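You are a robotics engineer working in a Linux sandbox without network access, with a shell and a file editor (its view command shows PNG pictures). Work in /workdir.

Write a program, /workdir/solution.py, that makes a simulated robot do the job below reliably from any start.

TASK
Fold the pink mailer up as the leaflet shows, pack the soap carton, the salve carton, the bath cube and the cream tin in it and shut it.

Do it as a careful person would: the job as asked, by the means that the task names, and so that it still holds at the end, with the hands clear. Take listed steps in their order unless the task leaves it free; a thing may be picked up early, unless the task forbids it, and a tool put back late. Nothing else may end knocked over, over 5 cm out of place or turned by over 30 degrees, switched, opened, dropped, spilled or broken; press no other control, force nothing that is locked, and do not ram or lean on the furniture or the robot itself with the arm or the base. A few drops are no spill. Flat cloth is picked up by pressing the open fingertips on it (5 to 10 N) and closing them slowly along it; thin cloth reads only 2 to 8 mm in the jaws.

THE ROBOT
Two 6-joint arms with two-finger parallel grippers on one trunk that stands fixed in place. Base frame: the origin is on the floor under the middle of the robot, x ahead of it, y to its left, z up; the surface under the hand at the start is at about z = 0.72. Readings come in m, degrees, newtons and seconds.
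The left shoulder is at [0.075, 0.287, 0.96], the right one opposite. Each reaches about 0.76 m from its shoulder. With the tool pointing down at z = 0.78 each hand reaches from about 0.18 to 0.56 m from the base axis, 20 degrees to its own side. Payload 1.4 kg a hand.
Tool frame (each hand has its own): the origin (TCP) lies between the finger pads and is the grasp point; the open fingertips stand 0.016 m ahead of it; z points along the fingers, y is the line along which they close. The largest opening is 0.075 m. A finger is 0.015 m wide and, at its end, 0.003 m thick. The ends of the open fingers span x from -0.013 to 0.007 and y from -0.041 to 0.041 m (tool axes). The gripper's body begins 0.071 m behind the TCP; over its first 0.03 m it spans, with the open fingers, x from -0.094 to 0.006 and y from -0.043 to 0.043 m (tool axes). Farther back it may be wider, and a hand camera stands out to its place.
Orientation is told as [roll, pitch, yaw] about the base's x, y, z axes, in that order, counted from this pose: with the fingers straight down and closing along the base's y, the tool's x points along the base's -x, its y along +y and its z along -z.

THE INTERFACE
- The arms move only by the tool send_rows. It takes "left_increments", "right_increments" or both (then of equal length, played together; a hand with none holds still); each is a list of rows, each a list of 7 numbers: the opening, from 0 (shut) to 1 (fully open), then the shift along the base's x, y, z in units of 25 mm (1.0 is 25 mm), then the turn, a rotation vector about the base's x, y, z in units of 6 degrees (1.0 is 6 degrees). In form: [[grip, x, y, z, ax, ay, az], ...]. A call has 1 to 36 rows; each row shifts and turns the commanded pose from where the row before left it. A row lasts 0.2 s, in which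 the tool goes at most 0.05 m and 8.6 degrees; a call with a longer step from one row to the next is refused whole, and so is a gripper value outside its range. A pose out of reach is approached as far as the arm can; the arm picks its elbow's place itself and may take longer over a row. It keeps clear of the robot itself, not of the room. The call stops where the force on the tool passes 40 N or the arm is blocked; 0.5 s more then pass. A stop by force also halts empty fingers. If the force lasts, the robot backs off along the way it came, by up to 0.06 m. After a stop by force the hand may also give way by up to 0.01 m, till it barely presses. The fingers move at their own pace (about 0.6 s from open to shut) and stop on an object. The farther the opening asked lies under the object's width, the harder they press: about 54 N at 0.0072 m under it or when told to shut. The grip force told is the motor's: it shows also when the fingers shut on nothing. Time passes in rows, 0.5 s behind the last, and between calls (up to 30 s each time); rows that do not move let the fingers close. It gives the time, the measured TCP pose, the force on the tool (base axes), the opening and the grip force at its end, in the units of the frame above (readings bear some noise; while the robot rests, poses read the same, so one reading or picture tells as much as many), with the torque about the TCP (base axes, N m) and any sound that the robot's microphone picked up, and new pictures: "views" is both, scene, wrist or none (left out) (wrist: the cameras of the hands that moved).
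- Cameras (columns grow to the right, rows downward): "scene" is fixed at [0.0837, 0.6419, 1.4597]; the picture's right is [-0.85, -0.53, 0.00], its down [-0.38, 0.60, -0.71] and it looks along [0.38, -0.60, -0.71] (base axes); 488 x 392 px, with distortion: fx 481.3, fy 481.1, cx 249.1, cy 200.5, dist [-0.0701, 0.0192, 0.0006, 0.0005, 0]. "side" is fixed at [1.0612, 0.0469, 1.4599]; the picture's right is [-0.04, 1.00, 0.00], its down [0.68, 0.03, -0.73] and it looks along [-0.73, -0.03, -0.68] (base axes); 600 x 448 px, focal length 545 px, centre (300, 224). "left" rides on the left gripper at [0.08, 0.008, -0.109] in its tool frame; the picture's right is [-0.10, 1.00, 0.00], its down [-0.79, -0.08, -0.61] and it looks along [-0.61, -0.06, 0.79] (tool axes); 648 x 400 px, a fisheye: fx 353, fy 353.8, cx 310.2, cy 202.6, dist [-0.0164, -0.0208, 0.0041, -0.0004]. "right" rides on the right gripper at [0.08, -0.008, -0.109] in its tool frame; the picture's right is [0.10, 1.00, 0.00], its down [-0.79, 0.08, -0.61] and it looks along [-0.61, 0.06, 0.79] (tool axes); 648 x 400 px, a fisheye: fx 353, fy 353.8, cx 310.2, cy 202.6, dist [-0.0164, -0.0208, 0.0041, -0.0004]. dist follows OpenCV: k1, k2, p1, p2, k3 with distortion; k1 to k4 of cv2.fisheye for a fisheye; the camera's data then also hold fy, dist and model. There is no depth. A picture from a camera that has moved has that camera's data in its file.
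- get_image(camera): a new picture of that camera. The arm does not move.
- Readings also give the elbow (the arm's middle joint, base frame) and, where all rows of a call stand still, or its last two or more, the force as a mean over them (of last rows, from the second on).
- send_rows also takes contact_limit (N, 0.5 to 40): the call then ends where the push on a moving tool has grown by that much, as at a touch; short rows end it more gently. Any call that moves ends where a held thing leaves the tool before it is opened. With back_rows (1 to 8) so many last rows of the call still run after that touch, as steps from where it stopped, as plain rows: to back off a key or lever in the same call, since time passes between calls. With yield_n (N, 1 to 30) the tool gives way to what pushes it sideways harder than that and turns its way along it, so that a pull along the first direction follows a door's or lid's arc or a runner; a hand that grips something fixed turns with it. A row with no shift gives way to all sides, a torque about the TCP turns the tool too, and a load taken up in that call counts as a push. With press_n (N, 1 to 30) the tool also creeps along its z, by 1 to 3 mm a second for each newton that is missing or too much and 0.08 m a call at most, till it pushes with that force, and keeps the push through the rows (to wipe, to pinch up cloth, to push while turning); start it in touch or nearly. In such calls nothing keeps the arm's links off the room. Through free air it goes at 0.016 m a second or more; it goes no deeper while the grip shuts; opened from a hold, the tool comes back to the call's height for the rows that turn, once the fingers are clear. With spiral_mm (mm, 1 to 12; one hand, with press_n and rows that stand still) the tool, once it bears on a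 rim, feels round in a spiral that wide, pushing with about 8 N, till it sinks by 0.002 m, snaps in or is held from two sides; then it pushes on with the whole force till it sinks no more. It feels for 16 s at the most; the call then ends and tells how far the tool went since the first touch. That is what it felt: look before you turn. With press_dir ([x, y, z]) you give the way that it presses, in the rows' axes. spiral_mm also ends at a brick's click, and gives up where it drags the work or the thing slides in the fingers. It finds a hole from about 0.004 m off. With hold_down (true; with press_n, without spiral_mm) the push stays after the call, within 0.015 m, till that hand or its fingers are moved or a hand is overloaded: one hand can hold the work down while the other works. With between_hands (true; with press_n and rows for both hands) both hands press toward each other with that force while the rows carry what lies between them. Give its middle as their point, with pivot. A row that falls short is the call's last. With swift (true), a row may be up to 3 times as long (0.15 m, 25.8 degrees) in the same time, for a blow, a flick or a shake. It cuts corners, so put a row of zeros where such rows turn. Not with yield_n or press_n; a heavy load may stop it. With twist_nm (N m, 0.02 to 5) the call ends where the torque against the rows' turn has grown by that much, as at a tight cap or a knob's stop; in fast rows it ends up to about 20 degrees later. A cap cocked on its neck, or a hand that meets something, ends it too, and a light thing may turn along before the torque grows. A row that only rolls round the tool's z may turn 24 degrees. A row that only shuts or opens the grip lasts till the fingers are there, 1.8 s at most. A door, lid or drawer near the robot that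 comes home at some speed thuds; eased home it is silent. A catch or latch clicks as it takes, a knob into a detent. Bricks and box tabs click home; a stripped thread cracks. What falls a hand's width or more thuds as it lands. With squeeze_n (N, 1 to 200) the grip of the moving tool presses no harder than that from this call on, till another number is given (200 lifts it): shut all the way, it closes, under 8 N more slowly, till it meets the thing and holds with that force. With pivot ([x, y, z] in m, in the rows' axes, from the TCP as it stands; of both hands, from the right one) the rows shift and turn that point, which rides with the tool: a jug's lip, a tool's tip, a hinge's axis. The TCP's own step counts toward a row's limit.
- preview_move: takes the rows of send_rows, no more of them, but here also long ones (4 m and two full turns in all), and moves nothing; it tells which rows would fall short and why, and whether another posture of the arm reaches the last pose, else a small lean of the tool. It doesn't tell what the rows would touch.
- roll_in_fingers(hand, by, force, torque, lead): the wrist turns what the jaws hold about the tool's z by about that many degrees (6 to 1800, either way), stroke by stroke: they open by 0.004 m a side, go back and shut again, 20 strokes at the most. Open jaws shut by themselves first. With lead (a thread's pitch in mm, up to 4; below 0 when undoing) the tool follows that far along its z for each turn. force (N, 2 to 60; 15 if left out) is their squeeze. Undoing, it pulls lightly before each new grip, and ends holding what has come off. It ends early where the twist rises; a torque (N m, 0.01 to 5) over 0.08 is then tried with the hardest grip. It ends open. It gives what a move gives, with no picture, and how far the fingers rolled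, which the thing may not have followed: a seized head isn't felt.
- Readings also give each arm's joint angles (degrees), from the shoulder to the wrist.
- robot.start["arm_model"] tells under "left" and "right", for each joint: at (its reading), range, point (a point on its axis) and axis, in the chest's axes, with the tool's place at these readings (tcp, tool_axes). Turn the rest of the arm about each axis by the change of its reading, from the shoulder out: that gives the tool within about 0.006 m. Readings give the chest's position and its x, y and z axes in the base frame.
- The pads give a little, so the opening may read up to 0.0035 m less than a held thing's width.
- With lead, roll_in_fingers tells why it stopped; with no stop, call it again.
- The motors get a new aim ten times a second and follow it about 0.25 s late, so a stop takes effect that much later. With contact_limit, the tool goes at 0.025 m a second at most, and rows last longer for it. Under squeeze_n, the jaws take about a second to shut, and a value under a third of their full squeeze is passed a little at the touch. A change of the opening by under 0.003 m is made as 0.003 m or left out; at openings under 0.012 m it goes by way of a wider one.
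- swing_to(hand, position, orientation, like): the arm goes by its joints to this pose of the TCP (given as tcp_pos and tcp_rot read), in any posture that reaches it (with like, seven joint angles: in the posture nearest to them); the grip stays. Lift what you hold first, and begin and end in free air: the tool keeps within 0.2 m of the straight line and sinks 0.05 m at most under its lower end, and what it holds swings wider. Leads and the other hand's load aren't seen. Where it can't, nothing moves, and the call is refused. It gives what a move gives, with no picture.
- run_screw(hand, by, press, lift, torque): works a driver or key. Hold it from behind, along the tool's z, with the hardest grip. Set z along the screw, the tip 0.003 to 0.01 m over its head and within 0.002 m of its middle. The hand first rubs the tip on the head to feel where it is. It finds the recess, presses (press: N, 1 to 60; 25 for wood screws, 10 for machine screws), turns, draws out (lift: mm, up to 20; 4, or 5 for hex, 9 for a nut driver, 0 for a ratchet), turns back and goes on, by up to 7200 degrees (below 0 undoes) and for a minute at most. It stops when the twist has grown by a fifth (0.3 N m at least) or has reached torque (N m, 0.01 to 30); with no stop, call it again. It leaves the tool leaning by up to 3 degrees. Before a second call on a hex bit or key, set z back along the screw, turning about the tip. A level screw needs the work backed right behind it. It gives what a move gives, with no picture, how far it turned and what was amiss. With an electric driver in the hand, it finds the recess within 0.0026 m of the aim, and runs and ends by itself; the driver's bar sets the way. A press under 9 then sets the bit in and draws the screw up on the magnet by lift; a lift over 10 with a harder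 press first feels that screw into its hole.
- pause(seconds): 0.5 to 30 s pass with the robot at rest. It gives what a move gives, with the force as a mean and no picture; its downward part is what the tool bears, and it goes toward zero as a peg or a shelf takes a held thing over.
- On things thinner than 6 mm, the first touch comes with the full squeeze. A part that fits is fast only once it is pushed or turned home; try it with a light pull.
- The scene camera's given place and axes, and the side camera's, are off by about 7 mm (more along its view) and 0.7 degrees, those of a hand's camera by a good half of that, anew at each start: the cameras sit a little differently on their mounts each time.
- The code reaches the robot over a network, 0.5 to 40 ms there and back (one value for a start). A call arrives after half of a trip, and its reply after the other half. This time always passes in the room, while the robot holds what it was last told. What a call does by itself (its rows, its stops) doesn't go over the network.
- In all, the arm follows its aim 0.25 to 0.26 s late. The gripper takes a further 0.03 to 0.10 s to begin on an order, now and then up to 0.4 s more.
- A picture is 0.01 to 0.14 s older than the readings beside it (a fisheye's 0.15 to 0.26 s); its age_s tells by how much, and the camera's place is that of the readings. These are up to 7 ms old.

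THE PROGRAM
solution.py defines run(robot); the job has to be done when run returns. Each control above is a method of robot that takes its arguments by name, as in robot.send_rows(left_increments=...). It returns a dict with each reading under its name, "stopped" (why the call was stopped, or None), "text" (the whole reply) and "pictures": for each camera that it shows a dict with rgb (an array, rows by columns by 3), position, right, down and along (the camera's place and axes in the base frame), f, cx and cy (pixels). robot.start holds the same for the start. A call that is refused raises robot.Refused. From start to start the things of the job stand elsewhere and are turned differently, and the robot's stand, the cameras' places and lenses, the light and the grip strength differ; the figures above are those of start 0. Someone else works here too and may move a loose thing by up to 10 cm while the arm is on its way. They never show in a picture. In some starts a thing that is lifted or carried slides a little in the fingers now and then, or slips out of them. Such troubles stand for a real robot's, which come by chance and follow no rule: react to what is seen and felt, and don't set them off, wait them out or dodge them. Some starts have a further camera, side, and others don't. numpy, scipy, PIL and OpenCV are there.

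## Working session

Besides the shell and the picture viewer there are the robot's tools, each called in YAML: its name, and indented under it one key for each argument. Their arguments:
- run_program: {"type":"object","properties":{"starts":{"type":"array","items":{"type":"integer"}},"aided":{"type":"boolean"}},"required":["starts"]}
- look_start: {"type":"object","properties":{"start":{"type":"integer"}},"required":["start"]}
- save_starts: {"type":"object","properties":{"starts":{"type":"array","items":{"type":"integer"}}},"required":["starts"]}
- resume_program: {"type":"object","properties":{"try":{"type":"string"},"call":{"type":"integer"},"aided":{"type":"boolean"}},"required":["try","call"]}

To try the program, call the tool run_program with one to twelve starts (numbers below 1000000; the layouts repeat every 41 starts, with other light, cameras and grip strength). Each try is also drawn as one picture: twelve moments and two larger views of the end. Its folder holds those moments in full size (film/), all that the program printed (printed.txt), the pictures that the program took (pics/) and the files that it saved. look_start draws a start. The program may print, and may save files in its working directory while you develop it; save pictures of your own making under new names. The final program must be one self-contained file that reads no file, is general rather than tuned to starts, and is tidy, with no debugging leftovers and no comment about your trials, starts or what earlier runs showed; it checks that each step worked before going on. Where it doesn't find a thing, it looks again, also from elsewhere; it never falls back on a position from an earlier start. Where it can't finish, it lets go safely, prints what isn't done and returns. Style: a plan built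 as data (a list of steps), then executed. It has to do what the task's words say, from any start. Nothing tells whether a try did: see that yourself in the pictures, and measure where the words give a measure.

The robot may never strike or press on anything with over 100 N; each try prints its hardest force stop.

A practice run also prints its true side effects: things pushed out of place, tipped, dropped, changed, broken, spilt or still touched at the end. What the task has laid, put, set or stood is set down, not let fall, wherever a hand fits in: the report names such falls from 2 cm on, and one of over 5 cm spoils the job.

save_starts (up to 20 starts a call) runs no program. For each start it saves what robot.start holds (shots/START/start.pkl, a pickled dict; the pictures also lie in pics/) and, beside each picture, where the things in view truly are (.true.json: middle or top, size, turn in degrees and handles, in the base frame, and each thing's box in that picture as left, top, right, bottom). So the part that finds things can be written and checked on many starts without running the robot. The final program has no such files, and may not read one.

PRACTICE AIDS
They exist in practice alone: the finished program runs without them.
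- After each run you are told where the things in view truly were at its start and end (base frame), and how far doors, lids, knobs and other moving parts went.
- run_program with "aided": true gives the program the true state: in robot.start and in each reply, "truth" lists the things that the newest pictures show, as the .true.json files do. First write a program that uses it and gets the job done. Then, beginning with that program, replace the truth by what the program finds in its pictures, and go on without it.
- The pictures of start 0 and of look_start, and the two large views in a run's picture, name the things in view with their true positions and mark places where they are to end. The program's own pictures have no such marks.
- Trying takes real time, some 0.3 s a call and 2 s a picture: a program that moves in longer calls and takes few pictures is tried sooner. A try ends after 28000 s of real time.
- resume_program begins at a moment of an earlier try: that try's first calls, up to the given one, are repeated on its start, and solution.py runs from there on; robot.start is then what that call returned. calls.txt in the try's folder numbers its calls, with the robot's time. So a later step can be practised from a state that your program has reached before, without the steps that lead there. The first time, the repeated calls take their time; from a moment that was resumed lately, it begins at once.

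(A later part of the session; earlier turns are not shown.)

```bash
cd /workdir/dev; cat body.py; cat build.py
```

```text
from kin import *
from scipy.spatial import cKDTree
from scipy.spatial.distance import cdist

# ---------------------------------------------------------------- moving the hands
# Poses are those of the point between the fingers' ends, with the tool's axes, in
# the world: the base's frame, raised to the table.

HANDS = ('left', 'right')
TABLE = frame(origin=(0, 0, 720))
TIPS = frame(origin=(0, 0, 15.5))
OPEN = 75.0
TRUNK = np.array([155.0, 131.0])
ARM_BALLS = 21
STIFFNESS = np.array([78.0, 78.0, 78.0, 10.0, 10.0, 10.0])
FRICTION = np.array([0.25, 0.76, 0.28, 0.15, 0.34, 0.35])


FINGER = np.array([(0, -6, 6, 2.5), (15, -19, 7, 5), (35, -37, 8, 10), (50, -53, 9, 17), (63, -84, 10, 28)], float)


class Trouble(Exception):
    """A step did not go as planned."""


def block(*spans, step=14.0):
    """Points on the faces of a box."""
    axes = [np.linspace(a, b, math.ceil((b - a) / step) + 1) for a, b in spans]
    grid = np.stack(np.meshgrid(*axes), -1).reshape(-1, 3)
    return grid[np.any([(grid[:, i] == a) | (grid[:, i] == b) for i, (a, b) in enumerate(spans)], 0)]


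def finger_points(opening):
    points = []
    for depth in (0, 7, 15, 25, 35, 43, 50, 57, 63):
        low, high, thick = (np.interp(depth, FINGER[:, 0], FINGER[:, i]) for i in (1, 2, 3))
        for x in np.linspace(low, high, 3 + depth // 15):
            points += [(x, s * (opening / 2 + y), -depth) for s in (1, -1) for y in (0, thick)]
    return np.array(points)


@functools.lru_cache(maxsize=None)
def hand_shape(opening, side):
    """Balls (x, y, z, radius) that stand for the gripper, in the frame of its tips."""
    wide = 30 + opening / 2
    points = np.concatenate([finger_points(opening), block((-94, 10), (-wide, wide), (-80, -68), step=20),
                             block((-94, 6), (-43, 43), (-102, -80), step=20)])
    balls = [(-44, 0, -depth, 31) for depth in (120, 140, 160, 185)] + [(-80, 0, -112, 18), (86, -8 * side, -138, 19)]
    balls += [(x, -8 * side, -138, 7) for x in range(-10, 70, 10)]
    return np.concatenate([np.c_[points, np.zeros(len(points))], balls])


def gap(first, second):
    return (cdist(first[:, :3], second[:, :3]) - first[:, 3:] - second[:, 3]).min()


class Hand:
    """One arm with what is known of its errors, and what it was last told."""

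    burden, aim_is_sure, trim = None, True, 0.0

    def __init__(self, name, start):
        self.name = name
        self.side = 1 if name == 'right' else -1
        self.arm = Arm(start['arm_model'][name], np.array(start['chest position']))
        self.mount = inverse(tool_pose(start, name) @ TIPS) @ camera_pose(start['pictures'][name])
        self.way = np.zeros(6)
        self.force = np.zeros(6)
        self.set_errors(np.zeros(18))
        self.read(start)
        self.aim = tool_pose(start, name)
        self.goal, self.opening = self.pose, min(OPEN, self.width)
        self.wanted = self.joints

    def set_errors(self, errors):
        """Offsets of the joints, of the camera on the hand and of the arm's foot: six numbers each."""
        self.errors = errors
        self.offsets = errors[:6] * [0, 1, 1, 1, 1, 1]
        foot = frame(origin=self.arm.points[0])
        self.base = inverse(TABLE) @ foot @ nudge(errors[12:]) @ inverse(foot)
        self.camera = self.mount @ nudge(errors[6:12])

    def read(self, reply):
        self.joints = self.arm.joints(tool_pose(reply, self.name))
        self.width = 1000 * reply[self.name + '_grip_width']

    def pose_at(self, joints):
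        return self.base @ self.arm.chain(joints + self.offsets)[0] @ TIPS

    @property
    def pose(self):
        return self.pose_at(self.joints)

    @property
    def lag(self):
        return np.linalg.norm((self.pose - self.goal)[:3, 3])

    @property
    def grip(self):
        return min(1.0, max(0.0, float(self.opening) / OPEN))

    @property
    def holds(self):
        return self.width > (self.burden.width - 6 if self.burden else 1.2)

    def joints_for(self, pose):
        joints = self.arm.joints(inverse(self.base) @ pose @ inverse(TIPS))
        return None if joints is None else joints - self.offsets

    def margin(self, pose):
        return self.arm.margin(self.joints_for(pose))

    def spare(self, pose, opening):
        """How far the arm keeps from its limits (degrees) and from the robot's body (mm), whichever is less."""
        margin = self.margin(pose) - 1
        return margin if margin < -10 else min(margin, self.body_gap(self.shape(pose, opening)))

    def reaches(self, pose, opening, spare=0):
        return self.spare(pose, opening) >= spare

    def body_gap(self, shape):
        """What is left of the room that the robot keeps between the arm and its trunk, and the hand and its shoulder."""
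        beyond, hand = shape[:, [0, 2]] - TRUNK, shape[:-ARM_BALLS]
        trunk = np.linalg.norm(np.maximum(beyond, 0), axis=1) + np.minimum(beyond.max(1), 0) - shape[:, 3]
        shoulder = cdist(carry(self.base, self.arm.points[:2]), hand[:, :3]) - hand[:, 3]
        return min(trunk.min() - 12, shoulder.min() - 70)

    def shape(self, pose, opening):
        """Balls that stand for the hand and its arm, in the world."""
        hand = hand_shape(2 * round(float(opening) / 2), self.side)
        tool, points, _ = self.arm.chain(self.joints_for(pose) + self.offsets)
        _, shoulder, elbow, wrist, yoke, _ = carry(self.base, points)
        centre = carry(self.base @ tool, self.arm.centre)
        links = [np.c_[np.linspace(shoulder, elbow, 8), np.full(8, 36)], np.c_[np.linspace(elbow, wrist, 9), np.full(9, 36)],
                 [(*wrist, 45), (*(centre + 65 * unit(yoke - centre)), 37), (*(wrist + centre) / 2, 36)],
                 [(*pose[:3, 3], self.burden.radius if self.burden else 0)]]
        return np.concatenate([np.c_[carry(pose, hand[:, :3]), hand[:, 3]], *links])

    def levers(self, joints):
        """The joints' torques for a unit push of the tips along, and a unit twist about, each of the world's axes."""
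        tool, points, axes = self.arm.chain(joints)
        return np.c_[np.cross(axes, (tool @ TIPS)[:3, 3] - points) / 1000, axes]

    def lacking(self):
        """The further push at the tips that would make up for the joints' lag."""
        give = np.degrees(self.levers(self.joints)[:, :3] / STIFFNESS[:, None])
        return np.linalg.solve(give.T @ give + 0.004 * np.eye(3), give.T @ (self.wanted - self.joints))

    def take_up_lag(self):
        """Leads the joints from now on by what they have fallen short."""
        self.trim = np.clip(self.trim + 0.9 * (self.wanted - self.joints), -1.5, 1.5)

    def aim_for(self, pose, opening, force):
        """What to tell the arm to bring the tips to a pose and push there: led ahead by the joints' friction and give."""
        joints = self.joints_for(pose)
        self.way = np.clip(self.way + (joints - self.wanted) / 0.03, -1, 1)
        lead = self.trim + FRICTION * self.way + np.degrees(self.levers(joints) @ force / STIFFNESS)
        self.wanted, self.goal, self.opening, self.force = joints, pose, opening, force
        return self.arm.chain(joints + lead)[0], self.grip

    def step_to(self, aim):
        """The shift and turn to a new aim, in the units of a row."""
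        step = np.r_[(aim - self.aim)[:3, 3] / 25, turn_of(aim[:3, :3] @ self.aim[:3, :3].T) / 6]
        self.aim = aim
        return step


class Body:
    """Both hands."""

    def __init__(self, robot):
        self.robot = robot
        self.hands = {name: Hand(name, robot.start) for name in HANDS}
        self.left, self.right = self.hands.values()
        self.reply, self.clicks, self.draw = robot.start, 0, np.random.default_rng(0)

    def lay_out(self, paths, speed):
        """Cuts paths of (pose, opening, force) into steps of one row, the same number for each hand."""
        steps = {hand: [(hand.goal, hand.opening, hand.force)] for hand in paths}
        for index in range(max(map(len, paths.values()))):
            legs, count = {}, 1
            for hand, path in paths.items():
                begin = steps[hand][-1]
                point = path[index] if index < len(path) else begin
                point = point if isinstance(point, tuple) else (point,)
                end = tuple(old if new is None else np.asarray(new, float)
                            for old, new in zip(begin, point + (None, None)))
                far = np.linalg.norm((end[0] - begin[0])[:3, 3]) / speed
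                round_ = np.linalg.norm(turn_of(end[0][:3, :3] @ begin[0][:3, :3].T)) / min(8.0, 2 + speed / 4)
                count = max(count, math.ceil(max(far, round_, np.linalg.norm((end[2] - begin[2]) * [1, 1, 1, 5, 5, 5]) / 4)))
                legs[hand] = begin, end
            for hand, (begin, end) in legs.items():
                for share in np.arange(1, count + 1) / count:
                    steps[hand].append((blend(begin[0], end[0], share), begin[1] + share * (end[1] - begin[1]),
                                        begin[2] + share * (end[2] - begin[2])))
        return {hand: list_[1:] for hand, list_ in steps.items()}

    def check(self, steps):
        """Raises where a hand would not reach, or the arms would meet."""
        for hand, list_ in steps.items():
            least = min(0, hand.spare(hand.goal, hand.opening) - 0.5)
            for pose, opening, _ in list_:
                if not hand.reaches(pose, opening, least):
                    raise Trouble(f'the {hand.name} hand cannot reach {pose[:3, 3].round()}')
        shapes = {hand: hand.shape(hand.goal, hand.opening) for hand in self.hands.values()}
        least = min(8.0, gap(*shapes.values()) - 1)
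        for index in range(len(next(iter(steps.values())))):
            shapes.update({hand: hand.shape(*list_[index][:2]) for hand, list_ in steps.items()})
            if gap(*shapes.values()) < least:
                raise Trouble('the arms would meet')

    def move(self, paths, speed=30.0, wait=0, **options):
        steps = self.lay_out(paths, speed)
        self.check(steps)
        aims = [{hand: hand.aim_for(*step) for hand, step in zip(steps, together)} for together in zip(*steps.values())]
        aims += aims[-1:] * wait
        idle = {hand: (hand.aim, hand.grip) for hand in self.hands.values() if hand not in paths}
        for _ in range(6):
            aims = self.play(aims, options)
            if not aims:
                return
            if idle:
                self.play([idle], {})
        raise Trouble('the fingers keep catching on something')

    def play(self, aims, options):
        """Sends the aims as rows. Gives those that are left if the fingers' loss of a passing touch has stopped them."""
        rows = []
        for index, together in enumerate(aims):
            new = {hand: (grip, hand.step_to(aim)) for hand, (aim, grip) in together.items()}
            parts = math.ceil(max(max(np.linalg.norm(step[:3]) / 1.95, np.linalg.norm(step[3:]) / 1.4, 1e-9)
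                                  for _, step in new.values()))
            rows += [(index, {hand: [grip, *(step / parts).tolist()] for hand, (grip, step) in new.items()})] * parts
        for first in range(0, len(rows), 36):
            call, before = rows[first:first + 36], self.reply
            reply = self.robot.send_rows(views='none', **options,
                                         **{hand.name + '_increments': [row[hand] for _, row in call] for hand in aims[0]})
            self.take(reply)
            if reply['stopped'] or any('out of reach' in key for key in reply):
                halted = list(self.hands.values() if reply['stopped'] else aims[0])
                for hand in halted:
                    hand.aim, hand.aim_is_sure = tool_pose(reply if hand in aims[0] else before, hand.name), False
                lost = re.search(r'row (\d+) \((left|right) hand.*held thing left', str(reply['stopped']))
                if lost:
                    index, hand = call[min(int(lost[1]), len(call)) - 1][0], self.hands[lost[2]]
                    if aims[index].get(hand, (None, hand.grip))[1] > 0 or hand.holds:
                        return aims[index:]
                for hand in halted:
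                    hand.goal, hand.wanted, hand.force = hand.pose, hand.joints, np.zeros(6)
                raise Trouble(f'a move was stopped: {reply["stopped"] or "out of reach"}')
        return []

    def renew_aim(self, hand):
        """Rows count from the robot's own aim, which a stop leaves a little uncertain; a swing on the spot sets it anew."""
        angles = Rotation.from_matrix(hand.aim[:3, :3] @ DOWN).as_euler('xyz', degrees=True)
        with contextlib.suppress(self.robot.Refused):
            self.take(self.robot.swing_to(hand=hand.name, position=(hand.aim[:3, 3] / 1000).tolist(),
                                          orientation=angles.tolist(), like=list(self.reply[hand.name + '_joint angles'])))
            hand.aim_is_sure = True

    def route(self, hand, poses):
        """Poses along a way through these, on which the joints turn evenly; None where one is out of reach."""
        if min(map(hand.margin, poses[1:])) < 1:
            return None
        way = []
        for a, b in zip(poses, poses[1:]):
            first, last = hand.joints_for(a), hand.joints_for(b)
            count = math.ceil(max(np.linalg.norm((b - a)[:3, 3]) / 30, np.abs(last - first).max() / 6, 1e-9))
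            way += [hand.pose_at(first + share * (last - first)) for share in np.arange(1, count + 1) / count] + [b]
        return way

    def room(self, hand, pose, opening, things):
        """How far the hand and its arm keep from the things, the table, the trunk and the other arm."""
        shape = hand.shape(pose, opening)
        other = self.left if hand is self.right else self.right
        near = things.query(shape[:, :3], distance_upper_bound=100)[0]
        return min((near - shape[:, 3]).min(), (shape[:, 2] - shape[:, 3]).min(), hand.body_gap(shape), pose[0, 3] - TRUNK[0] - 15,
                   gap(shape, other.shape(other.goal, other.opening)) - 6)

    def find_way(self, hand, pose, opening, points):
        """A clear way to a pose: straight, over the top, or round by poses drawn at random."""
        def raised(base, height, aside=0):
            return frame(base[:3, :3], [base[0, 3], base[1, 3] - hand.side * aside, max(height, base[2, 3])])

        def detours():
            yield []
            for aside in (0, 60, 120):
                for height in (70, 110, 150, 200):
                    yield [raised(here, height, aside), raised(pose, height, aside)]
            for _ in range(150):
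                yield [frame(turn(draw.normal(0, 12, 3)) @ end[:3, :3], end[:3, 3] + draw.normal([-30, -40 * hand.side, 60], 45))
                       for end in (here, pose)]

        if hand.margin(pose) < 1:
            raise Trouble(f'the {hand.name} hand cannot reach {pose[:3, 3].round()}')
        here, things, draw = hand.goal, cKDTree(points), self.draw
        ends = [(end, self.room(hand, end, opening, things) - 1.5) for end in (here, pose)]
        for between in detours():
            way = self.route(hand, [here, *between, pose])
            if way and all(self.room(hand, step, opening, things) >= min(
                    18, *(room + np.linalg.norm((step - end)[:3, 3]) / 8 for end, room in ends))
                    for step in way[len(way) // 2::4] + way):
                return way
        raise Trouble(f'no clear way for the {hand.name} hand to {pose[:3, 3].round()}')

    def take(self, reply):
        self.reply = reply
        self.clicks += str(reply.get('heard')).count('click')
        for hand in self.hands.values():
            hand.read(reply)
# concatenates the modules into one file
import re,sys
order='geo kin body things sight calib job folds plan'.split()
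imports=[];parts=[]
for m in order:
    L=[]
    for line in open(f'/workdir/dev/{m}.py').read().splitlines():
        if re.match(r'from (%s) import \*'%'|'.join(order),line): continue
        if re.match(r'(import|from) \S+',line): imports.append(line) if line not in imports else 0;continue
        L.append(line)
    parts.append('\n'.join(L).strip('\n'))
std=sorted(i for i in imports if i.split()[1] in 'collections contextlib copy functools itertools math re'.split())
rest=[i for i in imports if i not in std];rest=sorted(i for i in rest if i.startswith('import'))+sorted(i for i in rest if i.startswith('from'))
head='"""Folds the pink mailer, packs the four goods in it and shuts it."""\n'
text=head+'\n'.join(std)+'\n\n'+'\n'.join(rest)+'\n\n'+'\n\n\n'.join(parts)+'\n'
open(sys.argv[1] if len(sys.argv)>1 else '/workdir/solution.py','w').write(text)
print(len(text.splitlines()),'lines')
```

```bash
cd /workdir/dev; cat job.py
```

```text
from calib import *

# ---------------------------------------------------------------- the job's state, and looking at it


def tilted(yaw=0, out=0, back=0):
    """A hand that points down with its camera toward -y, turned by yaw, its top then leant toward +x and +y."""
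    return turn([-back, out, 0]) @ turn(Z * (90 + yaw)) @ DOWN


def at(point, rotation, tip=(0, 0, 0)):
    """The hand's pose that brings one of its own points to a point."""
    return frame(rotation, np.asarray(point, float) - rotation @ np.asarray(tip, float))


def moved(pose, x=0, y=0, z=0):
    return frame(origin=(x, y, z)) @ pose


def drawn_back(pose, by):
    return pose @ frame(origin=-by * Z)


def load(*force):
    """A waypoint that only changes the push."""
    return None, None, force


def jaws(opening):
    """A waypoint that only changes the opening."""
    return None, opening


LID_ROOM = block((-150, 150), (-170, 200), (0, 215), step=25)
SPRUNG_BACK = 55  # A side that is not yet rolled in does not stay up any higher.


class Job:
    """The robot, and what it knows of the things on the table."""

    rehearsing = False

    def __init__(self, robot):
        self.robot, self.body = robot, Body(robot)
        cameras = {name: inverse(TABLE) @ camera_pose(picture) for name, picture in robot.start['pictures'].items()}
        self.fixed = {name: pose for name, pose in cameras.items() if name not in HANDS}
        self.casts = {name: cast_of(robot.start['pictures'][name], pose) for name, pose in cameras.items()}
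        self.calibrated = False
        self.mailer, self.items, self.packed, self.fallen = None, {}, [], set()
        self.near, self.far, self.right, self.left = 100.0, 900.0, -650.0, 650.0
        self.keep_free = np.zeros((0, 2))
        self.watching = {}

    def require(self, condition, complaint):
        if not condition:
            raise Trouble(complaint)

    def move(self, paths, **options):
        for hand in paths:
            self.watching.pop(hand.name, None)
        return self.body.move(paths, **options)

    def pause(self, seconds):
        self.body.take(self.robot.pause(seconds=seconds))

    def obstacles(self, but=None):
        wall = block((self.far, self.far), (self.right, self.left), (0, 300), step=20)
        things = [self.mailer, *(item for name, item in self.items.items() if name != but),
                  *(item.changed(self.mailer.pose @ item.pose) for item in self.packed)]
        return np.concatenate([wall + np.outer(wall[:, 2], X) / 5, *(thing.points for thing in things)])

    def travel(self, hand, pose, opening, speed=40.0, wait=0, but=None, held=None):
        way = self.body.find_way(hand, pose, held or opening, self.obstacles(but))
        hand.trim = 0.0
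        self.move({hand: [(step, opening, np.zeros(6)) for step in way]}, speed=speed, wait=wait)

    def view(self, camera):
        picture = self.robot.get_image(camera=camera)['pictures'][camera]
        hand = self.body.hands.get(camera)
        balls = np.concatenate([arm.shape(arm.pose, arm.width) for arm in self.body.hands.values() if arm is not hand])
        balls = balls[(balls[:, 3] > 0) | (np.arange(len(balls)) % 5 == 0)]
        if hand:
            doubt = np.array([1.2, 0.3]) * (1 + np.linalg.norm(hand.force[:3]) / 4) if self.calibrated else (30, 5)
        else:
            doubt = (0.7, 0.1) if self.calibrated else (7, 0.7)
        view = View(picture, hand.pose @ hand.camera if hand else self.fixed[camera], doubt, balls, hand, self.casts[camera])
        view.screen = self.mailer
        return view

    def views(self, hands):
        return [self.view(camera) for camera in (*(hand.name for hand in hands), *self.fixed)]

    def watch_pose(self, hand):
        """A pose beside the mailer, clear of its lid's swing, from which the hand's camera sees much of it."""
        picture, centre = self.robot.start['pictures'][hand.name], self.mailer.pose[:3, 3]
        options = []
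        for heading, far, height, lean in itertools.product((55, 70, 85, 100), (200, 240), (130, 170), (15, 25, 35)):
            swing = turn(Z * hand.side * heading)
            pose = frame(swing @ turn(-Y * lean) @ DOWN, centre + swing @ [-far, 0, height])
            if hand.margin(pose) > 8:
                column, row = project(picture, pose @ hand.camera, self.mailer.points[::10]).T
                seen = np.mean((row > 0) & (row < 200) & (column > 0) & (column < 648))
                options.append((seen - far / 2000 + self.body.draw.normal(0, 0.01), pose))
        for free in (LID_ROOM, LID_ROOM[:0]):
            things = cKDTree(np.r_[self.obstacles(), carry(self.mailer.pose, free)])
            for _, pose in sorted(options, key=lambda option: -option[0]):
                if self.body.room(hand, pose, 0, things) > 22:
                    return pose
        raise Trouble(f'there is no place for the {hand.name} hand to watch from')

    def stand_back(self, *hands):
        """Brings the hands to where they watch the mailer."""
        for hand in hands:
            then = self.watching.get(hand.name)
            if then is None or offset(then, self.mailer.pose, 200) > 20:
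                self.travel(hand, self.watch_pose(hand), 0, wait=1)
                self.watching[hand.name] = self.mailer.pose
            if not hand.aim_is_sure:
                self.body.renew_aim(hand)

    def look(self, hands, loose=None):
        """Finds the mailer anew; loose has the greatest angles of unknown creases. Gives how far it was off, and the views."""
        views, before, loose = self.views(hands), self.mailer, dict(loose or {})
        for name in HANDS:
            if name + ' outer' in loose and before.angles[name + ' top'] < 30:
                loose[name + ' outer'] = SPRUNG_BACK
        locked = ('front', 'back') if before.angles['left inner'] > 80 else ()
        found = follow(before, views, loose, locked)[0]
        right, wrong = agreement(found, views)
        creeping = [crease for crease in ('front', 'back', 'lid') if before.angles[crease] > 8 and crease not in locked]
        self.mailer = before.changed(found.pose, {crease: found.angles[crease] for crease in (*loose, *creeping)})
        self.require(right > 4 * wrong + 2000, 'the mailer is not seen well')
        return offset(found.pose, before.pose), views

    def confirm(self, hand):
        """Makes sure that the mailer is still in its place, now that a hand has come near."""
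        before = self.mailer
        self.require(self.look([hand])[0] < 12, 'the mailer has moved')
        self.mailer = self.mailer.changed(blend(before.pose, self.mailer.pose, 0.5))

    def survey(self, loose=None):
        hands = list(self.body.hands.values())
        self.stand_back(*hands)
        return self.look(hands, loose)[1]

    def on_mat(self, margin=0):
        x, y = GROUND[..., 0], GROUND[..., 1]
        return (x > self.near + margin) & (x < self.far - margin) & (y > self.right + margin) & (y < self.left - margin)

    def find_item(self, name, views, allowed):
        return find_item(name, FORMS[name] if name in self.fallen else FORMS[name][:1], views, allowed & self.on_mat(-40))

    def find_items(self, views, names):
        """Looks for these items all over the table; gives the names of those that do not show."""
        found = {name: self.find_item(name, views, True) for name in names}
        self.items.update({name: item for name, item in found.items() if item})
        return [name for name, item in found.items() if not item]

    def view_tray(self, hand, x):
        """A view down into the tray, between the open fingers."""
        self.travel(hand, self.mailer.pose @ at((x, -52, 100), tilted(0, 0, -4)), OPEN, wait=1)
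        return self.view(hand.name)

    def seek_items(self, names):
        """Looks for these items in the tray and from above either side of the table, till all are found."""
        hands, views = list(self.body.hands.values()), []
        self.stand_back(*hands)
        for hand in hands if self.mailer.angles['left top'] > 60 else ():
            with contextlib.suppress(Trouble):
                views.append(self.view_tray(hand, 35 * hand.side))
                self.stand_back(hand)
        for aside, ahead in ((300, 360), (420, 430), (220, 450), (380, 280)):
            for hand in hands:
                with contextlib.suppress(Trouble):
                    self.travel(hand, frame(turn(-Y * 10) @ DOWN, (ahead, -hand.side * aside, 150)), OPEN, wait=1)
                    views.append(self.view(hand.name))
            missing = self.find_items(views + self.views([]), names)
            if not missing:
                return
        raise Trouble(f'the {" and the ".join(missing)} cannot be found')

    def calibration_poses(self, hand):
        """Poses of many kinds from which the hand's camera sees a good part of the flat blank."""
        picture, centre = self.robot.start['pictures'][hand.name], self.mailer.pose[:3, 3]
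        things, draw = cKDTree(self.obstacles()), self.body.draw
        for _ in range(4000):
            rotation = turn([hand.side * draw.uniform(-15, 55), draw.uniform(-35, 15), 0]) @ turn(
                Z * hand.side * draw.uniform(-70, 110)) @ DOWN
            pose = frame(rotation, centre + draw.uniform([-120, -50, 65], [100, 200, 170]) * [1, -hand.side, 1])
            if hand.margin(pose) > 8 and pose[0, 3] < centre[0] + 100:
                column, row = project(picture, pose @ hand.camera, carry(self.mailer.pose, BLANK.rim)).T
                seen = (row > 0) & (row < 240) & (column > 0) & (column < 648)
                if seen.mean() > 0.5 and np.ptp(BLANK.rim[seen, 0]) > 300 and self.body.room(hand, pose, OPEN, things) > 55:
                    yield pose

    def get_bearings(self):
        """Finds the blank, works out the errors of arms and cameras from pictures of it, and maps the table."""
        hands, stiff = list(self.body.hands.values()), np.r_[30, 30, 10, np.full(len(BLANK.creases), 0.01)]
        self.calibrated = False
        views = self.views(hands)
        self.mailer = fit(search(Thing('mailer', BLANK, np.eye(4)), views, range(-180, 180, 5)), views, stiff, WIDE)[0]
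        self.far = self.mailer.pose[0, 3] + 290
        shots = []

        def note(view, camera):
            located = locate_camera(view, self.mailer)
            if located:
                shots.append((camera, view, view.hand.joints if view.hand else view.pose, *located))

        for view, camera in zip(views, (*HANDS, *self.fixed)):
            note(view, camera)
        for hand, other in (hands, hands[::-1]):
            self.stand_back(other)
            for pose in itertools.islice(self.calibration_poses(hand), 22):
                if sum(shot[0] == hand.name for shot in shots) < 11:
                    with contextlib.suppress(Trouble):
                        self.travel(hand, pose, OPEN, wait=1)
                        note(self.view(hand.name), hand.name)
        self.stand_back(*hands)
        for camera in (*HANDS, *self.fixed):
            note(self.view(camera), camera)
        self.require(all(sum(shot[0] == name for shot in shots) > 5 for name in HANDS), 'the blank is not seen well')
        motion, miss = calibrate(hands, [(view.hand, *rest) for _, view, *rest in shots])
        for hand in hands:
            hand.goal = hand.pose_at(hand.wanted)
        self.mailer = self.mailer.changed(motion @ self.mailer.pose)
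        self.require(miss < 1.2, 'the pictures of the blank do not agree')
        located = {}
        for camera, view, _, pose, _ in shots:
            view.pose, view.doubt = motion @ pose, (1.2, 0.3)
            located[camera] = view.pose
        self.fixed = {camera: located[camera] for camera in self.fixed if camera in located}
        self.calibrated = True
        views = [shot[1] for shot in shots]
        self.near, self.far, self.right, self.left = map_table(views, self.mailer)
        missing = self.find_items(views, GOODS)
        if missing:
            self.seek_items(missing)

    def let_go(self, first='right'):
        """One hand after the other takes its push off, opens and draws back from whatever it touches."""
        for hand in sorted(self.body.hands.values(), key=lambda hand: hand.name != first):
            if hand.name not in self.watching:
                opening = min(OPEN, hand.width + (0 if hand.width < 1.2 else 30 if hand.width < 20 else 10))
                for point in ((hand.pose, None, np.zeros(6)), jaws(opening)):
                    with contextlib.suppress(Trouble):
                        self.move({hand: [point]}, wait=2, squeeze_n=200)
                for pose in (moved(drawn_back(hand.goal, 75), z=10), moved(hand.goal, z=75), drawn_back(hand.goal, 35)):
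                    with contextlib.suppress(Trouble):
                        self.move({hand: [pose]}, speed=10, wait=1)
                        break
                with contextlib.suppress(Trouble):
                    self.move({hand: [moved(hand.goal, z=35)]}, speed=12, wait=1)


class Side:
    """One hand at its side of the mailer. Poses are given as for the right side and are mirrored for the left."""

    def __init__(self, job, name):
        self.job, self.name, self.hand = job, name, job.body.hands[name]
        self.mirror, self.mirror_tool = np.diag([self.hand.side, 1, 1, 1]), np.diag([1, self.hand.side, 1, 1])

    @property
    def other(self):
        return Side(self.job, HANDS[self.name == 'left'])

    @property
    def axes(self):
        return (self.job.mailer.pose @ self.mirror)[:3, :3]

    @property
    def here(self):
        return self.mirror @ inverse(self.job.mailer.pose) @ self.hand.goal @ self.mirror_tool

    @property
    def actual(self):
        pose = self.hand.goal if self.job.rehearsing else self.hand.pose
        return self.mirror @ inverse(self.job.mailer.pose) @ pose @ self.mirror_tool

    def world(self, pose):
        return self.job.mailer.pose @ self.mirror @ pose @ self.mirror_tool

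    def crease(self, name):
        return name if name in BLANK.creases else f'{self.name} {name}'

    def angle(self, name):
        return self.job.mailer.angles[self.crease(name)]

    def expect(self, angles):
        self.job.mailer = self.job.mailer.changed(angles={self.crease(name): angle for name, angle in angles.items()})

    def go(self, *waypoints, **options):
        """Moves through waypoints: poses, or (pose, opening, push) with None for what stays."""
        path = []
        for point in waypoints:
            pose, opening, force = ((point if isinstance(point, tuple) else (point,)) + (None, None))[:3]
            if force is not None:
                force = (np.r_[force, np.zeros(6)][:6].reshape(2, 3) @ self.axes.T * [[1], [self.hand.side]]).ravel()
            path.append((None if pose is None else self.world(pose), opening, force))
        return self.job.move({self.hand: path}, **options)

    def approach(self, pose, opening, confirm=False):
        """Travels to a pose by a clear way. With confirm it then makes sure that the mailer is still in its place."""
        self.job.travel(self.hand, self.world(pose), opening, wait=int(confirm))
        if confirm:
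            self.job.confirm(self.hand)

    def track(self, poses, most=9.0, within=5.0):
        """Goes from pose to pose and pushes as much harder as it takes to get there."""
        force = self.axes.T @ self.hand.force[:3]
        for pose in poses:
            for _ in range(3):
                self.go((pose, None, force), speed=7)
                force = force + 0.9 * self.axes.T @ self.hand.lacking()
                force *= min(1, most / (np.linalg.norm(force) + 1e-9))
                if self.hand.lag < within:
                    break


def thinned(points):
    return 10.0 * np.unique(np.round(points / 10), axis=0)


class Rehearsal(Job):
    """A stand-in for the job that only notes, in the mailer's frame, the poses that actions take and the room they need."""

    rehearsing = True

    def __init__(self, job):
        self.__dict__.update(job.__dict__)
        self.body = copy.copy(job.body)
        self.body.hands = {name: copy.copy(hand) for name, hand in job.body.hands.items()}
        self.poses, self.room = [], np.zeros((0, 3))

    def move(self, paths, **options):
        room = [self.room, carry(inverse(self.mailer.pose), self.mailer.points)]
        for hand, path in paths.items():
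            for pose, opening, _ in path:
                hand.width = hand.opening = hand.opening if opening is None else opening
                if pose is not None:
                    hand.goal, local = pose, inverse(self.mailer.pose) @ pose
                    self.poses.append((hand, local, hand.opening))
                    balls = hand_shape(2 * round(hand.opening / 2), hand.side)
                    room += [carry(local, balls[:, :3]) + np.outer(balls[:, 3], way) for way in (X, -X, Y, -Y, -Z)]
        self.room = thinned(np.concatenate(room))
        return {}

    def travel(self, hand, pose, opening, **options):
        self.move({hand: [(pose, opening, None)]})

    def look(self, hands, loose=None):
        return 0, []

    def skip(self, *_):
        pass

    require = stand_back = survey = pause = skip

    def slack(self, stance, floor=0.0):
        """What is to spare, roughly in degrees, with the mailer at that pose; the count ends once it is under floor."""
        room = carry(stance, self.room)
        least = min((stance[0, 3] - self.near + 20) / 3, (self.far - (room[:, 0] - room[:, 2] / 5).max()) / 3)
        for index, (hand, local, opening) in enumerate(self.poses):
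            pose = stance @ local
            least = min(least, hand.margin(pose), (pose[0, 3] - self.near + 42) / 3 if pose[2, 3] < 12 else 99)
            if least >= floor and pose[0, 3] < 420:
                least = min(least, hand.body_gap(hand.shape(pose, opening)) / 1.5)
            if least < floor:
                self.poses.insert(0, self.poses.pop(index))
                break
        return least

    def footprint(self, stance):
        return carry(stance, self.room[self.room[:, 2] < 40])[:, :2]
```

```bash
cd /workdir/runs; ls 138_start44 136_start42; grep -n "shut" 138_start44/out.txt | head; tail -90 138_start44/out.txt | cut -c1-220
```

```text
136_start42:
calls.txt
film
film.png
pics
printed.txt
solution.py

138_start44:
calls.txt
film
film.png
log.pkl
looks
out.txt
pics
printed.txt
solution.py
state_00.pkl
state_01.pkl
state_02.pkl
state_03.pkl
state_04.pkl
state_05.pkl
state_06.pkl
state_07.pkl
state_08.pkl
state_09.pkl
state_10.pkl
state_11.pkl
state_12.pkl
state_13.pkl
108:[12] call 584 t 1175 real 3081: shut the lid (right)
135:    699 shut_lid:500 4/4 r [ 23.7 -54.7  61. ] w 71.7 lid 81 tuck 98
136:    702 shut_lid:500 4/4 r [ 23.2 -55.6  59.4] w 71.7
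137:    706 shut_lid:502 14/14 r [ 24.9 -50.5  91.7] w 71.7 back 90
138:    709 shut_lid:503 4/4 r [ 25.9 -50.8 136.9] w 71.7
139:    712 shut_lid:505 8/8 l [43.3 76.4 44.6] w 0.0 N 37
142:shut the lid: the lid is at 81 degrees
144:    729 shut_lid:500 9/9 r [ 26.7 -63.5  63.6] w 71.7 BOX [-1. -2. -0.]
145:    732 shut_lid:500 4/4 r [ 27.5 -61.7  61.4] w 71.7 back 89 lid 83 tuck 95
146:    736 shut_lid:502 14/14 r [ 23.9 -51.7  91.3] w 71.7
  396 look r at [407. -11. -93.] moved [-0.4 -0.1  0. ] ERR [ 0.8 -0.3  0.8]
  405 look l at [407. -11. -92.] moved [0.  0.4 0.3] ERR [ 1.  -0.8  0.1]
  411 look l at [406. -11. -92.] moved [-0.8 -0.2  0.3] ERR [ 0.1 -1.2  0.2] Louter 42(43)
    425 roll_in:271 7/7 l [86.8 25.1 41.6] w 34.3 BOX [-1. -1. -0.] LFear 90 Linner 24 Ltop 99 Louter 90 LBear 90 Rtop 93 back 88
    428 roll_in:275 6/6 l [85.5 25.8 36. ] w 29.9 N 3 Linner 41
    431 squeeze:282 8/8 l [83.9 29.8 18.1] w 34.3 Linner 55
    434 squeeze:283 12/12 l [93.5 31.7 20. ] w 8.8 N 50 BOX [ 2. -1. -0.] Linner 107 Ltop 73
   !! 437 fold_side:351/press_tabs:300 heard: click, click
    437 press_tabs:300 5/5 l [94.2 25.4 12.7] w 17.7 Linner 97 Ltop 82 front 89 back 89
    440 press_tabs:303 6/6 l [94.8 25.5 12.6] w 13.9 N 7 Ltop 83
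    443 press_tabs:304 9/9 l [95.9 23.9  9.9] w 14.3 N 9 Linner 86 Ltop 94
    446 press_tabs:307 4/4 l [94.6 23.9  9.8] w 17.7 N 3
    449 press_tabs:313 9/9 l [91.8 26.1 14.2] w 26.5
    452 press_tabs:314 7/7 l [89.4  3.6 78.5] w 26.5
  461 look lr at [406. -14. -92.] moved [ 0.3 -2.6  0.1] ERR [ 1.4 -1.9  0.4] Louter 88(90) | Linner 86~90 Ltop 94~90 LBear 90~88
[8] call 461 t 971 real 2702: pack the soap carton (left)
  465 find soap 1v [-460.  -57.  164.]f0 ERR[-4.3  2.2 -0. ] z10
  473 look l at [406. -13. -92.] moved [-0.1  0.9  0.1] ERR [ 1.3 -1.   0.5]
  477 look l at [407. -13. -92.] moved [0.4 0.1 0.1] ERR [ 1.7 -0.9  0.6]
  484 tray soap [895. 181.] at [-43.  -1. -90.] z13
  492 look lr at [406. -14. -92.] moved [-0.2 -1.2 -0.2] ERR [ 1.3 -2.1  0.4]
[9] call 492 t 1024 real 2801: pack the salve carton (right)
  496 find salv 1v [367. -52. 152.]f0 ERR[ 1.5 -2.2 -0.1] z10
  504 look r at [405. -13. -92.] moved [-0.9  0.7  0.1] ERR [ 0.4 -1.4  0.5]
  508 look r at [407. -13. -92.] moved [1.4 0.4 0.2] ERR [ 1.8 -1.   0.7]
  515 tray salv [1084.   47.] at [  2.   4. -90.] z13
  522 look lr at [406. -14. -92.] moved [-0.1 -1.2 -0.2] ERR [ 1.  -2.3  0.4]
[10] call 522 t 1072 real 2896: pack the bath cube (left)
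  526 find bath 1v [-425.   37.   89.]f0 ERR[-2.1  2.9  0.2] z11
  534 look l at [406. -13. -92.] moved [0.2 1.5 0.3] ERR [ 1.2 -0.8  0.7]
  538 look l at [407. -13. -92.] moved [ 1.2 -0.3  0. ] ERR [ 2.4 -1.1  0.7]
  545 tray bath [1693.    0.] at [38. 20. -0.] z14
  553 look lr at [406. -14. -92.] moved [-1.2 -1.2  0.1] ERR [ 0.7 -2.2  0.7]
[11] call 553 t 1125 real 2994: pack the cream tin (right)
  557 find crea 1v [302. 122.  92.]f0 ERR[ 4.  -6.9 21.5] z9
  566 look r at [405. -13. -92.] moved [-0.4  1.  -0.1] ERR [ 0.3 -1.2  0.6]
  570 look r at [406. -12. -92.] moved [ 0.5  0.7 -0. ] ERR [ 0.7 -0.5  0.6]
  577 tray crea [990.  66.] at [ 43. -28.  55.] z12
  584 look lr at [406. -13. -92.] moved [ 0.8 -0.5  0. ] ERR [ 1.3 -1.3  0.6]
[12] call 584 t 1175 real 3081: shut the lid (right)
  588 look l at [407. -13. -92.] moved [ 1.   0.3 -0. ] ERR [ 2.4 -1.   0.6]
  607 look l at [405. -18. -94.] moved [-1.9 -4.5 -1.7] ERR [ 2.  -0.7 -0.1] | Rwing 172~172
  627 look r at [405. -24. -91.] moved [ 0.3 -6.   2.7] ERR [ 1.4 -1.7  0.6] lid 16(15) | Rwing 103~100 Lwing 172~172
    629 fold_tuck:426 6/6 r [ 26.4  38.2 205.8] w 51.7 BOX [-1. -2. -1.] Rtop 92 Rwing 103 back 91 lid 14 Lwing 172 tuck 5
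    632 fold_tuck:427 1/1 l [ 68.9  39.6 106.5] w 4.8 N 47
    635 fold_tuck:429 3/3 r [ 26.1  26.6 199.9] w 51.3 lid 17 tuck 11
    638 fold_tuck:429 2/2 r [ 25.7  25.2 199.3] w 51.3
    641 fold_tuck:429 1/1 r [ 25.9  22.5 197.7] w 51.3 tuck 16
    644 fold_tuck:429 1/1 r [ 25.9  17.9 193.5] w 51.3 tuck 24
    647 fold_tuck:429 1/1 r [ 25.8   6.4 171.3] w 51.3 tuck 61
    650 fold_tuck:429 4/4 r [ 27.2  12.  148.5] w 51.7 tuck 97
    653 fold_tuck:429 3/3 r [ 27.5  27.3 139.4] w 52.0 BOX [-1.  6.  0.] tuck 116
    656 fold_tuck:433 1/1 l [ 67.1  42.7 106.5] w 4.8 N 47
    659 fold_tuck:435 3/3 r [ 25.6  18.6 137.5] w 32.0 N 20 BOX [-1.  8.  1.]
    662 fold_tuck:439 1/1 r [ 25.9  18.7 137.7] w 32.0 N 19
    665 release_wing:396 15/15 l [127.7  27.  101.5] w 36.0 BOX [-3.  8.  1.] lid 20 Lwing 109
    668 lead_tuck_in:478 2/2 l [160.7  54.8 101. ] w 36.0
    672 lead_tuck_in:480 11/11 l [-4.2 71.4 41.3] w 0.0 N 37
    675 lead_tuck_in:486 4/4 r [ 25.    8.1 131.9] w 29.2 N 7 lid 27
    678 lead_tuck_in:484 1/1 l [-4.8 69.8 40.6] w 0.0 N 37
    681 lead_tuck_in:486 6/6 r [ 25.5  -9.7 112.8] w 29.9 N 2 lid 43 Lwing 104
    684 lead_tuck_in:486 4/4 r [ 25.7 -16.8  98.8] w 30.6 N 5 lid 53
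    687 lead_tuck_in:486 2/2 r [ 26.  -19.6  92.2] w 30.6 N 5 lid 58
    690 lead_tuck_in:486 2/2 r [ 25.8 -21.7  80.3] w 32.0 N 4 lid 66
    693 lead_tuck_in:487 1/1 l [-5.2 70.9 40.9] w 0.0 N 37
    696 lead_tuck_in:488 10/10 r [ 23.4 -52.7  66.2] w 71.7 BOX [-3. -3. -1.] lid 75 tuck 101
    699 shut_lid:500 4/4 r [ 23.7 -54.7  61. ] w 71.7 lid 81 tuck 98
    702 shut_lid:500 4/4 r [ 23.2 -55.6  59.4] w 71.7
    706 shut_lid:502 14/14 r [ 24.9 -50.5  91.7] w 71.7 back 90
    709 shut_lid:503 4/4 r [ 25.9 -50.8 136.9] w 71.7
    712 shut_lid:505 8/8 l [43.3 76.4 44.6] w 0.0 N 37
  717 look r at [403. -22. -92.] moved [-2.1  1.3 -0.7] ERR [ 2.3 -1.4 -0.1] lid 81(82) | Lwing 103~100 tuck 96~88
  723 look lr at [403. -22. -91.] moved [-0.5  0.2  0.1] ERR [ 1.7 -1.1  0. ] lid 81(82) tuck 92(96) Lwing 99(103) Rwing 98(103)
shut the lid: the lid is at 81 degrees
  727 look lr at [403. -22. -91.] moved [-0.1 -0.3  0. ] ERR [ 1.6 -1.5  0.1] lid 81(82) tuck 92(96) Lwing 95(103) Rwing 97(103)
    729 shut_lid:500 9/9 r [ 26.7 -63.5  63.6] w 71.7 BOX [-1. -2. -0.]
    732 shut_lid:500 4/4 r [ 27.5 -61.7  61.4] w 71.7 back 89 lid 83 tuck 95
    736 shut_lid:502 14/14 r [ 23.9 -51.7  91.3] w 71.7
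    739 shut_lid:503 4/4 r [ 24.1 -49.2 136.2] w 71.7
  744 look r at [404. -23. -91.] moved [ 1.  -0.3  0. ] ERR [ 1.6 -1.8  0.1] lid 82(83)
  749 look lr at [404. -22. -91.] moved [ 0.1  0.3 -0. ] ERR [ 1.7 -1.5  0.1] lid 82(83) tuck 87(95) Lwing 91(103) Rwing 92(103)
shut the lid: the lid is at 82 degrees
  753 look lr at [404. -23. -91.] moved [-0. -0.  0.] ERR [ 1.7 -1.5  0.1] lid 82(83) tuck 87(95) Lwing 86(103) Rwing 85(103)
    755 shut_lid:500 8/8 r [ 25.4 -61.8  62.7] w 71.7
    758 shut_lid:500 4/4 r [ 26.1 -65.3  48.6] w 71.7 back 91 lid 92 tuck 88
    762 shut_lid:502 14/14 r [ 23.6 -50.4  90.3] w 71.7
    765 shut_lid:503 4/4 r [ 23.9 -49.8 137.3] w 71.7
  770 look r at [403. -23. -92.] moved [-0.2 -0.6 -0.2] ERR [ 1.4 -2.1 -0.1] lid 91(92) | tuck 88~88
  775 look lr at [404. -22. -92.] moved [ 0.2  0.6 -0. ] ERR [ 1.6 -1.5 -0.2] lid 89(92) tuck 86(88) Lwing 86(103) Rwing 85(103)
end [13] call 775 t 1426 real 3818 cpu 152 pics 392
```

```bash
cd /workdir/runs; for d in 138_start*; do echo $d $(ls $d | tr '\n' ' '); wc -l $d/out.txt; tail -2 $d/out.txt | cut -c1-200; done; cat ../dev/tabs.py
```

```text
138_start20 looks out.txt pics printed.txt solution.py
0 138_start20/out.txt
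138_start24 looks out.txt pics printed.txt solution.py
0 138_start24/out.txt
138_start26 looks out.txt pics printed.txt solution.py
0 138_start26/out.txt
138_start29 looks out.txt pics printed.txt solution.py
0 138_start29/out.txt
138_start30 calls.txt film film.png log.pkl looks out.txt pics printed.txt solution.py state_00.pkl state_01.pkl state_02.pkl state_03.pkl state_04.pkl state_05.pkl state_06.pkl state_07.pkl state_08.pkl state_09.pkl state_10.pkl state_11.pkl state_12.pkl state_13.pkl
140 138_start30/out.txt
  707 look lr at [402. -17. -96.] moved [-1.6 -1.2  0.4] ERR [ 0.6 -0.5  0. ] lid 90(91) tuck 90(88) Lwing 100(103) Rwing 100(103)
end [13] call 707 t 1269 real 3476 cpu 156 pics 347
138_start31 looks out.txt pics printed.txt solution.py
0 138_start31/out.txt
138_start42 calls.txt film film.png log.pkl looks out.txt pics printed.txt solution.py state_00.pkl state_01.pkl state_02.pkl state_03.pkl state_04.pkl state_05.pkl state_06.pkl state_07.pkl state_08.pkl state_09.pkl state_10.pkl state_11.pkl state_12.pkl state_13.pkl
143 138_start42/out.txt
  727 look lr at [408. -42. -93.] moved [-2.2 -3.1 -0. ] ERR [ 2.1 -2.3  0.3] lid 91(91) tuck 87(88) Lwing 100(103) Rwing 100(103)
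end [13] call 727 t 1345 real 3632 cpu 148 pics 356
138_start43 looks out.txt pics printed.txt solution.py state_00.pkl
5 138_start43/out.txt
[0] call 55 t 93 real 797: raise the back wall (right)
  55 set_aside salve carton
138_start44 calls.txt film film.png log.pkl looks out.txt pics printed.txt solution.py state_00.pkl state_01.pkl state_02.pkl state_03.pkl state_04.pkl state_05.pkl state_06.pkl state_07.pkl state_08.pkl state_09.pkl state_10.pkl state_11.pkl state_12.pkl state_13.pkl
158 138_start44/out.txt
  775 look lr at [404. -22. -92.] moved [ 0.2  0.6 -0. ] ERR [ 1.6 -1.5 -0.2] lid 89(92) tuck 86(88) Lwing 86(103) Rwing 85(103)
end [13] call 775 t 1426 real 3818 cpu 152 pics 392
138_start46 looks out.txt pics printed.txt solution.py
0 138_start46/out.txt
138_start56 looks out.txt pics printed.txt solution.py
0 138_start56/out.txt
138_start91 looks out.txt pics printed.txt solution.py
0 138_start91/out.txt
from harness import *
import glob
def rows(folder,side='right'):
    L=pickle.load(open(folder+'/log.pkl','rb'));T={};F={};out=[];cur=None
    for e in L:
        for t in e.get('truth') or []: T[t['name']]=t;F[t['name']]=e['n']
        w=e['where']
        if e['call']=='send_rows':
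            if cur: out.append((cur,dict(T),dict(F)))
            cur=e if 'press_tabs' in w or 'squeeze' in w or 'gather' in w or 'roll_in' in w else None
    if cur: out.append((cur,dict(T),dict(F)))
    return out
def walls(T,F,n):
    m=T['pink mailer'];R=on_table(0,0,m['yaw'])[:3,:3];A={}
    for k,t in T.items():
        if F[k]<n: continue
        if 'now' in t: A[tname(k)]=t['now']
        if k.endswith(' ear') and 'axis' in t:
            a=R.T@np.array(t['axis']);a*=np.sign(a[2]);w='back' if 'back' in k else 'front'
            A.setdefault(w+'*',round(90-math.degrees(math.asin(a[1]))*(1 if w=='back' else -1),1))
    return A
if __name__=='__main__':
  for f in sorted(glob.glob('/workdir/runs/1[23]*_start*/log.pkl')):
    f=f[:-8]
    try: R=rows(f)
    except Exception as e: continue
    R=[r for r in R if 'press_tabs' in r[0]['where'].split('/')[-1] and 'right_increments' in r[0]['args']]
    if not R: continue
    first=None;tries=0;line=[]
    for i,(e,T,F) in enumerate(R):
        A=walls(T,F,e['n']);click=str(e.get('heard')).count('click')
        heavy=np.linalg.norm(e['goal']['right'][1][:3])>20
        if click or (heavy and e['args'].get('squeeze_n') is None):
            tries+=1
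            line.append(f"{'CLICK%d%s'%(click,'H' if heavy else 'l') if click else 'no'} f{A.get('front',A.get('front*','?'))} b{A.get('back',A.get('back*','?'))} t{A.get('right top','?')} i{A.get('right inner','?')}")
            if click: break
    print(f.split('/')[-1],' | '.join(line if len(line)<4 else line[:2]+['..%d..'%len(line)]+line[-1:]))
```

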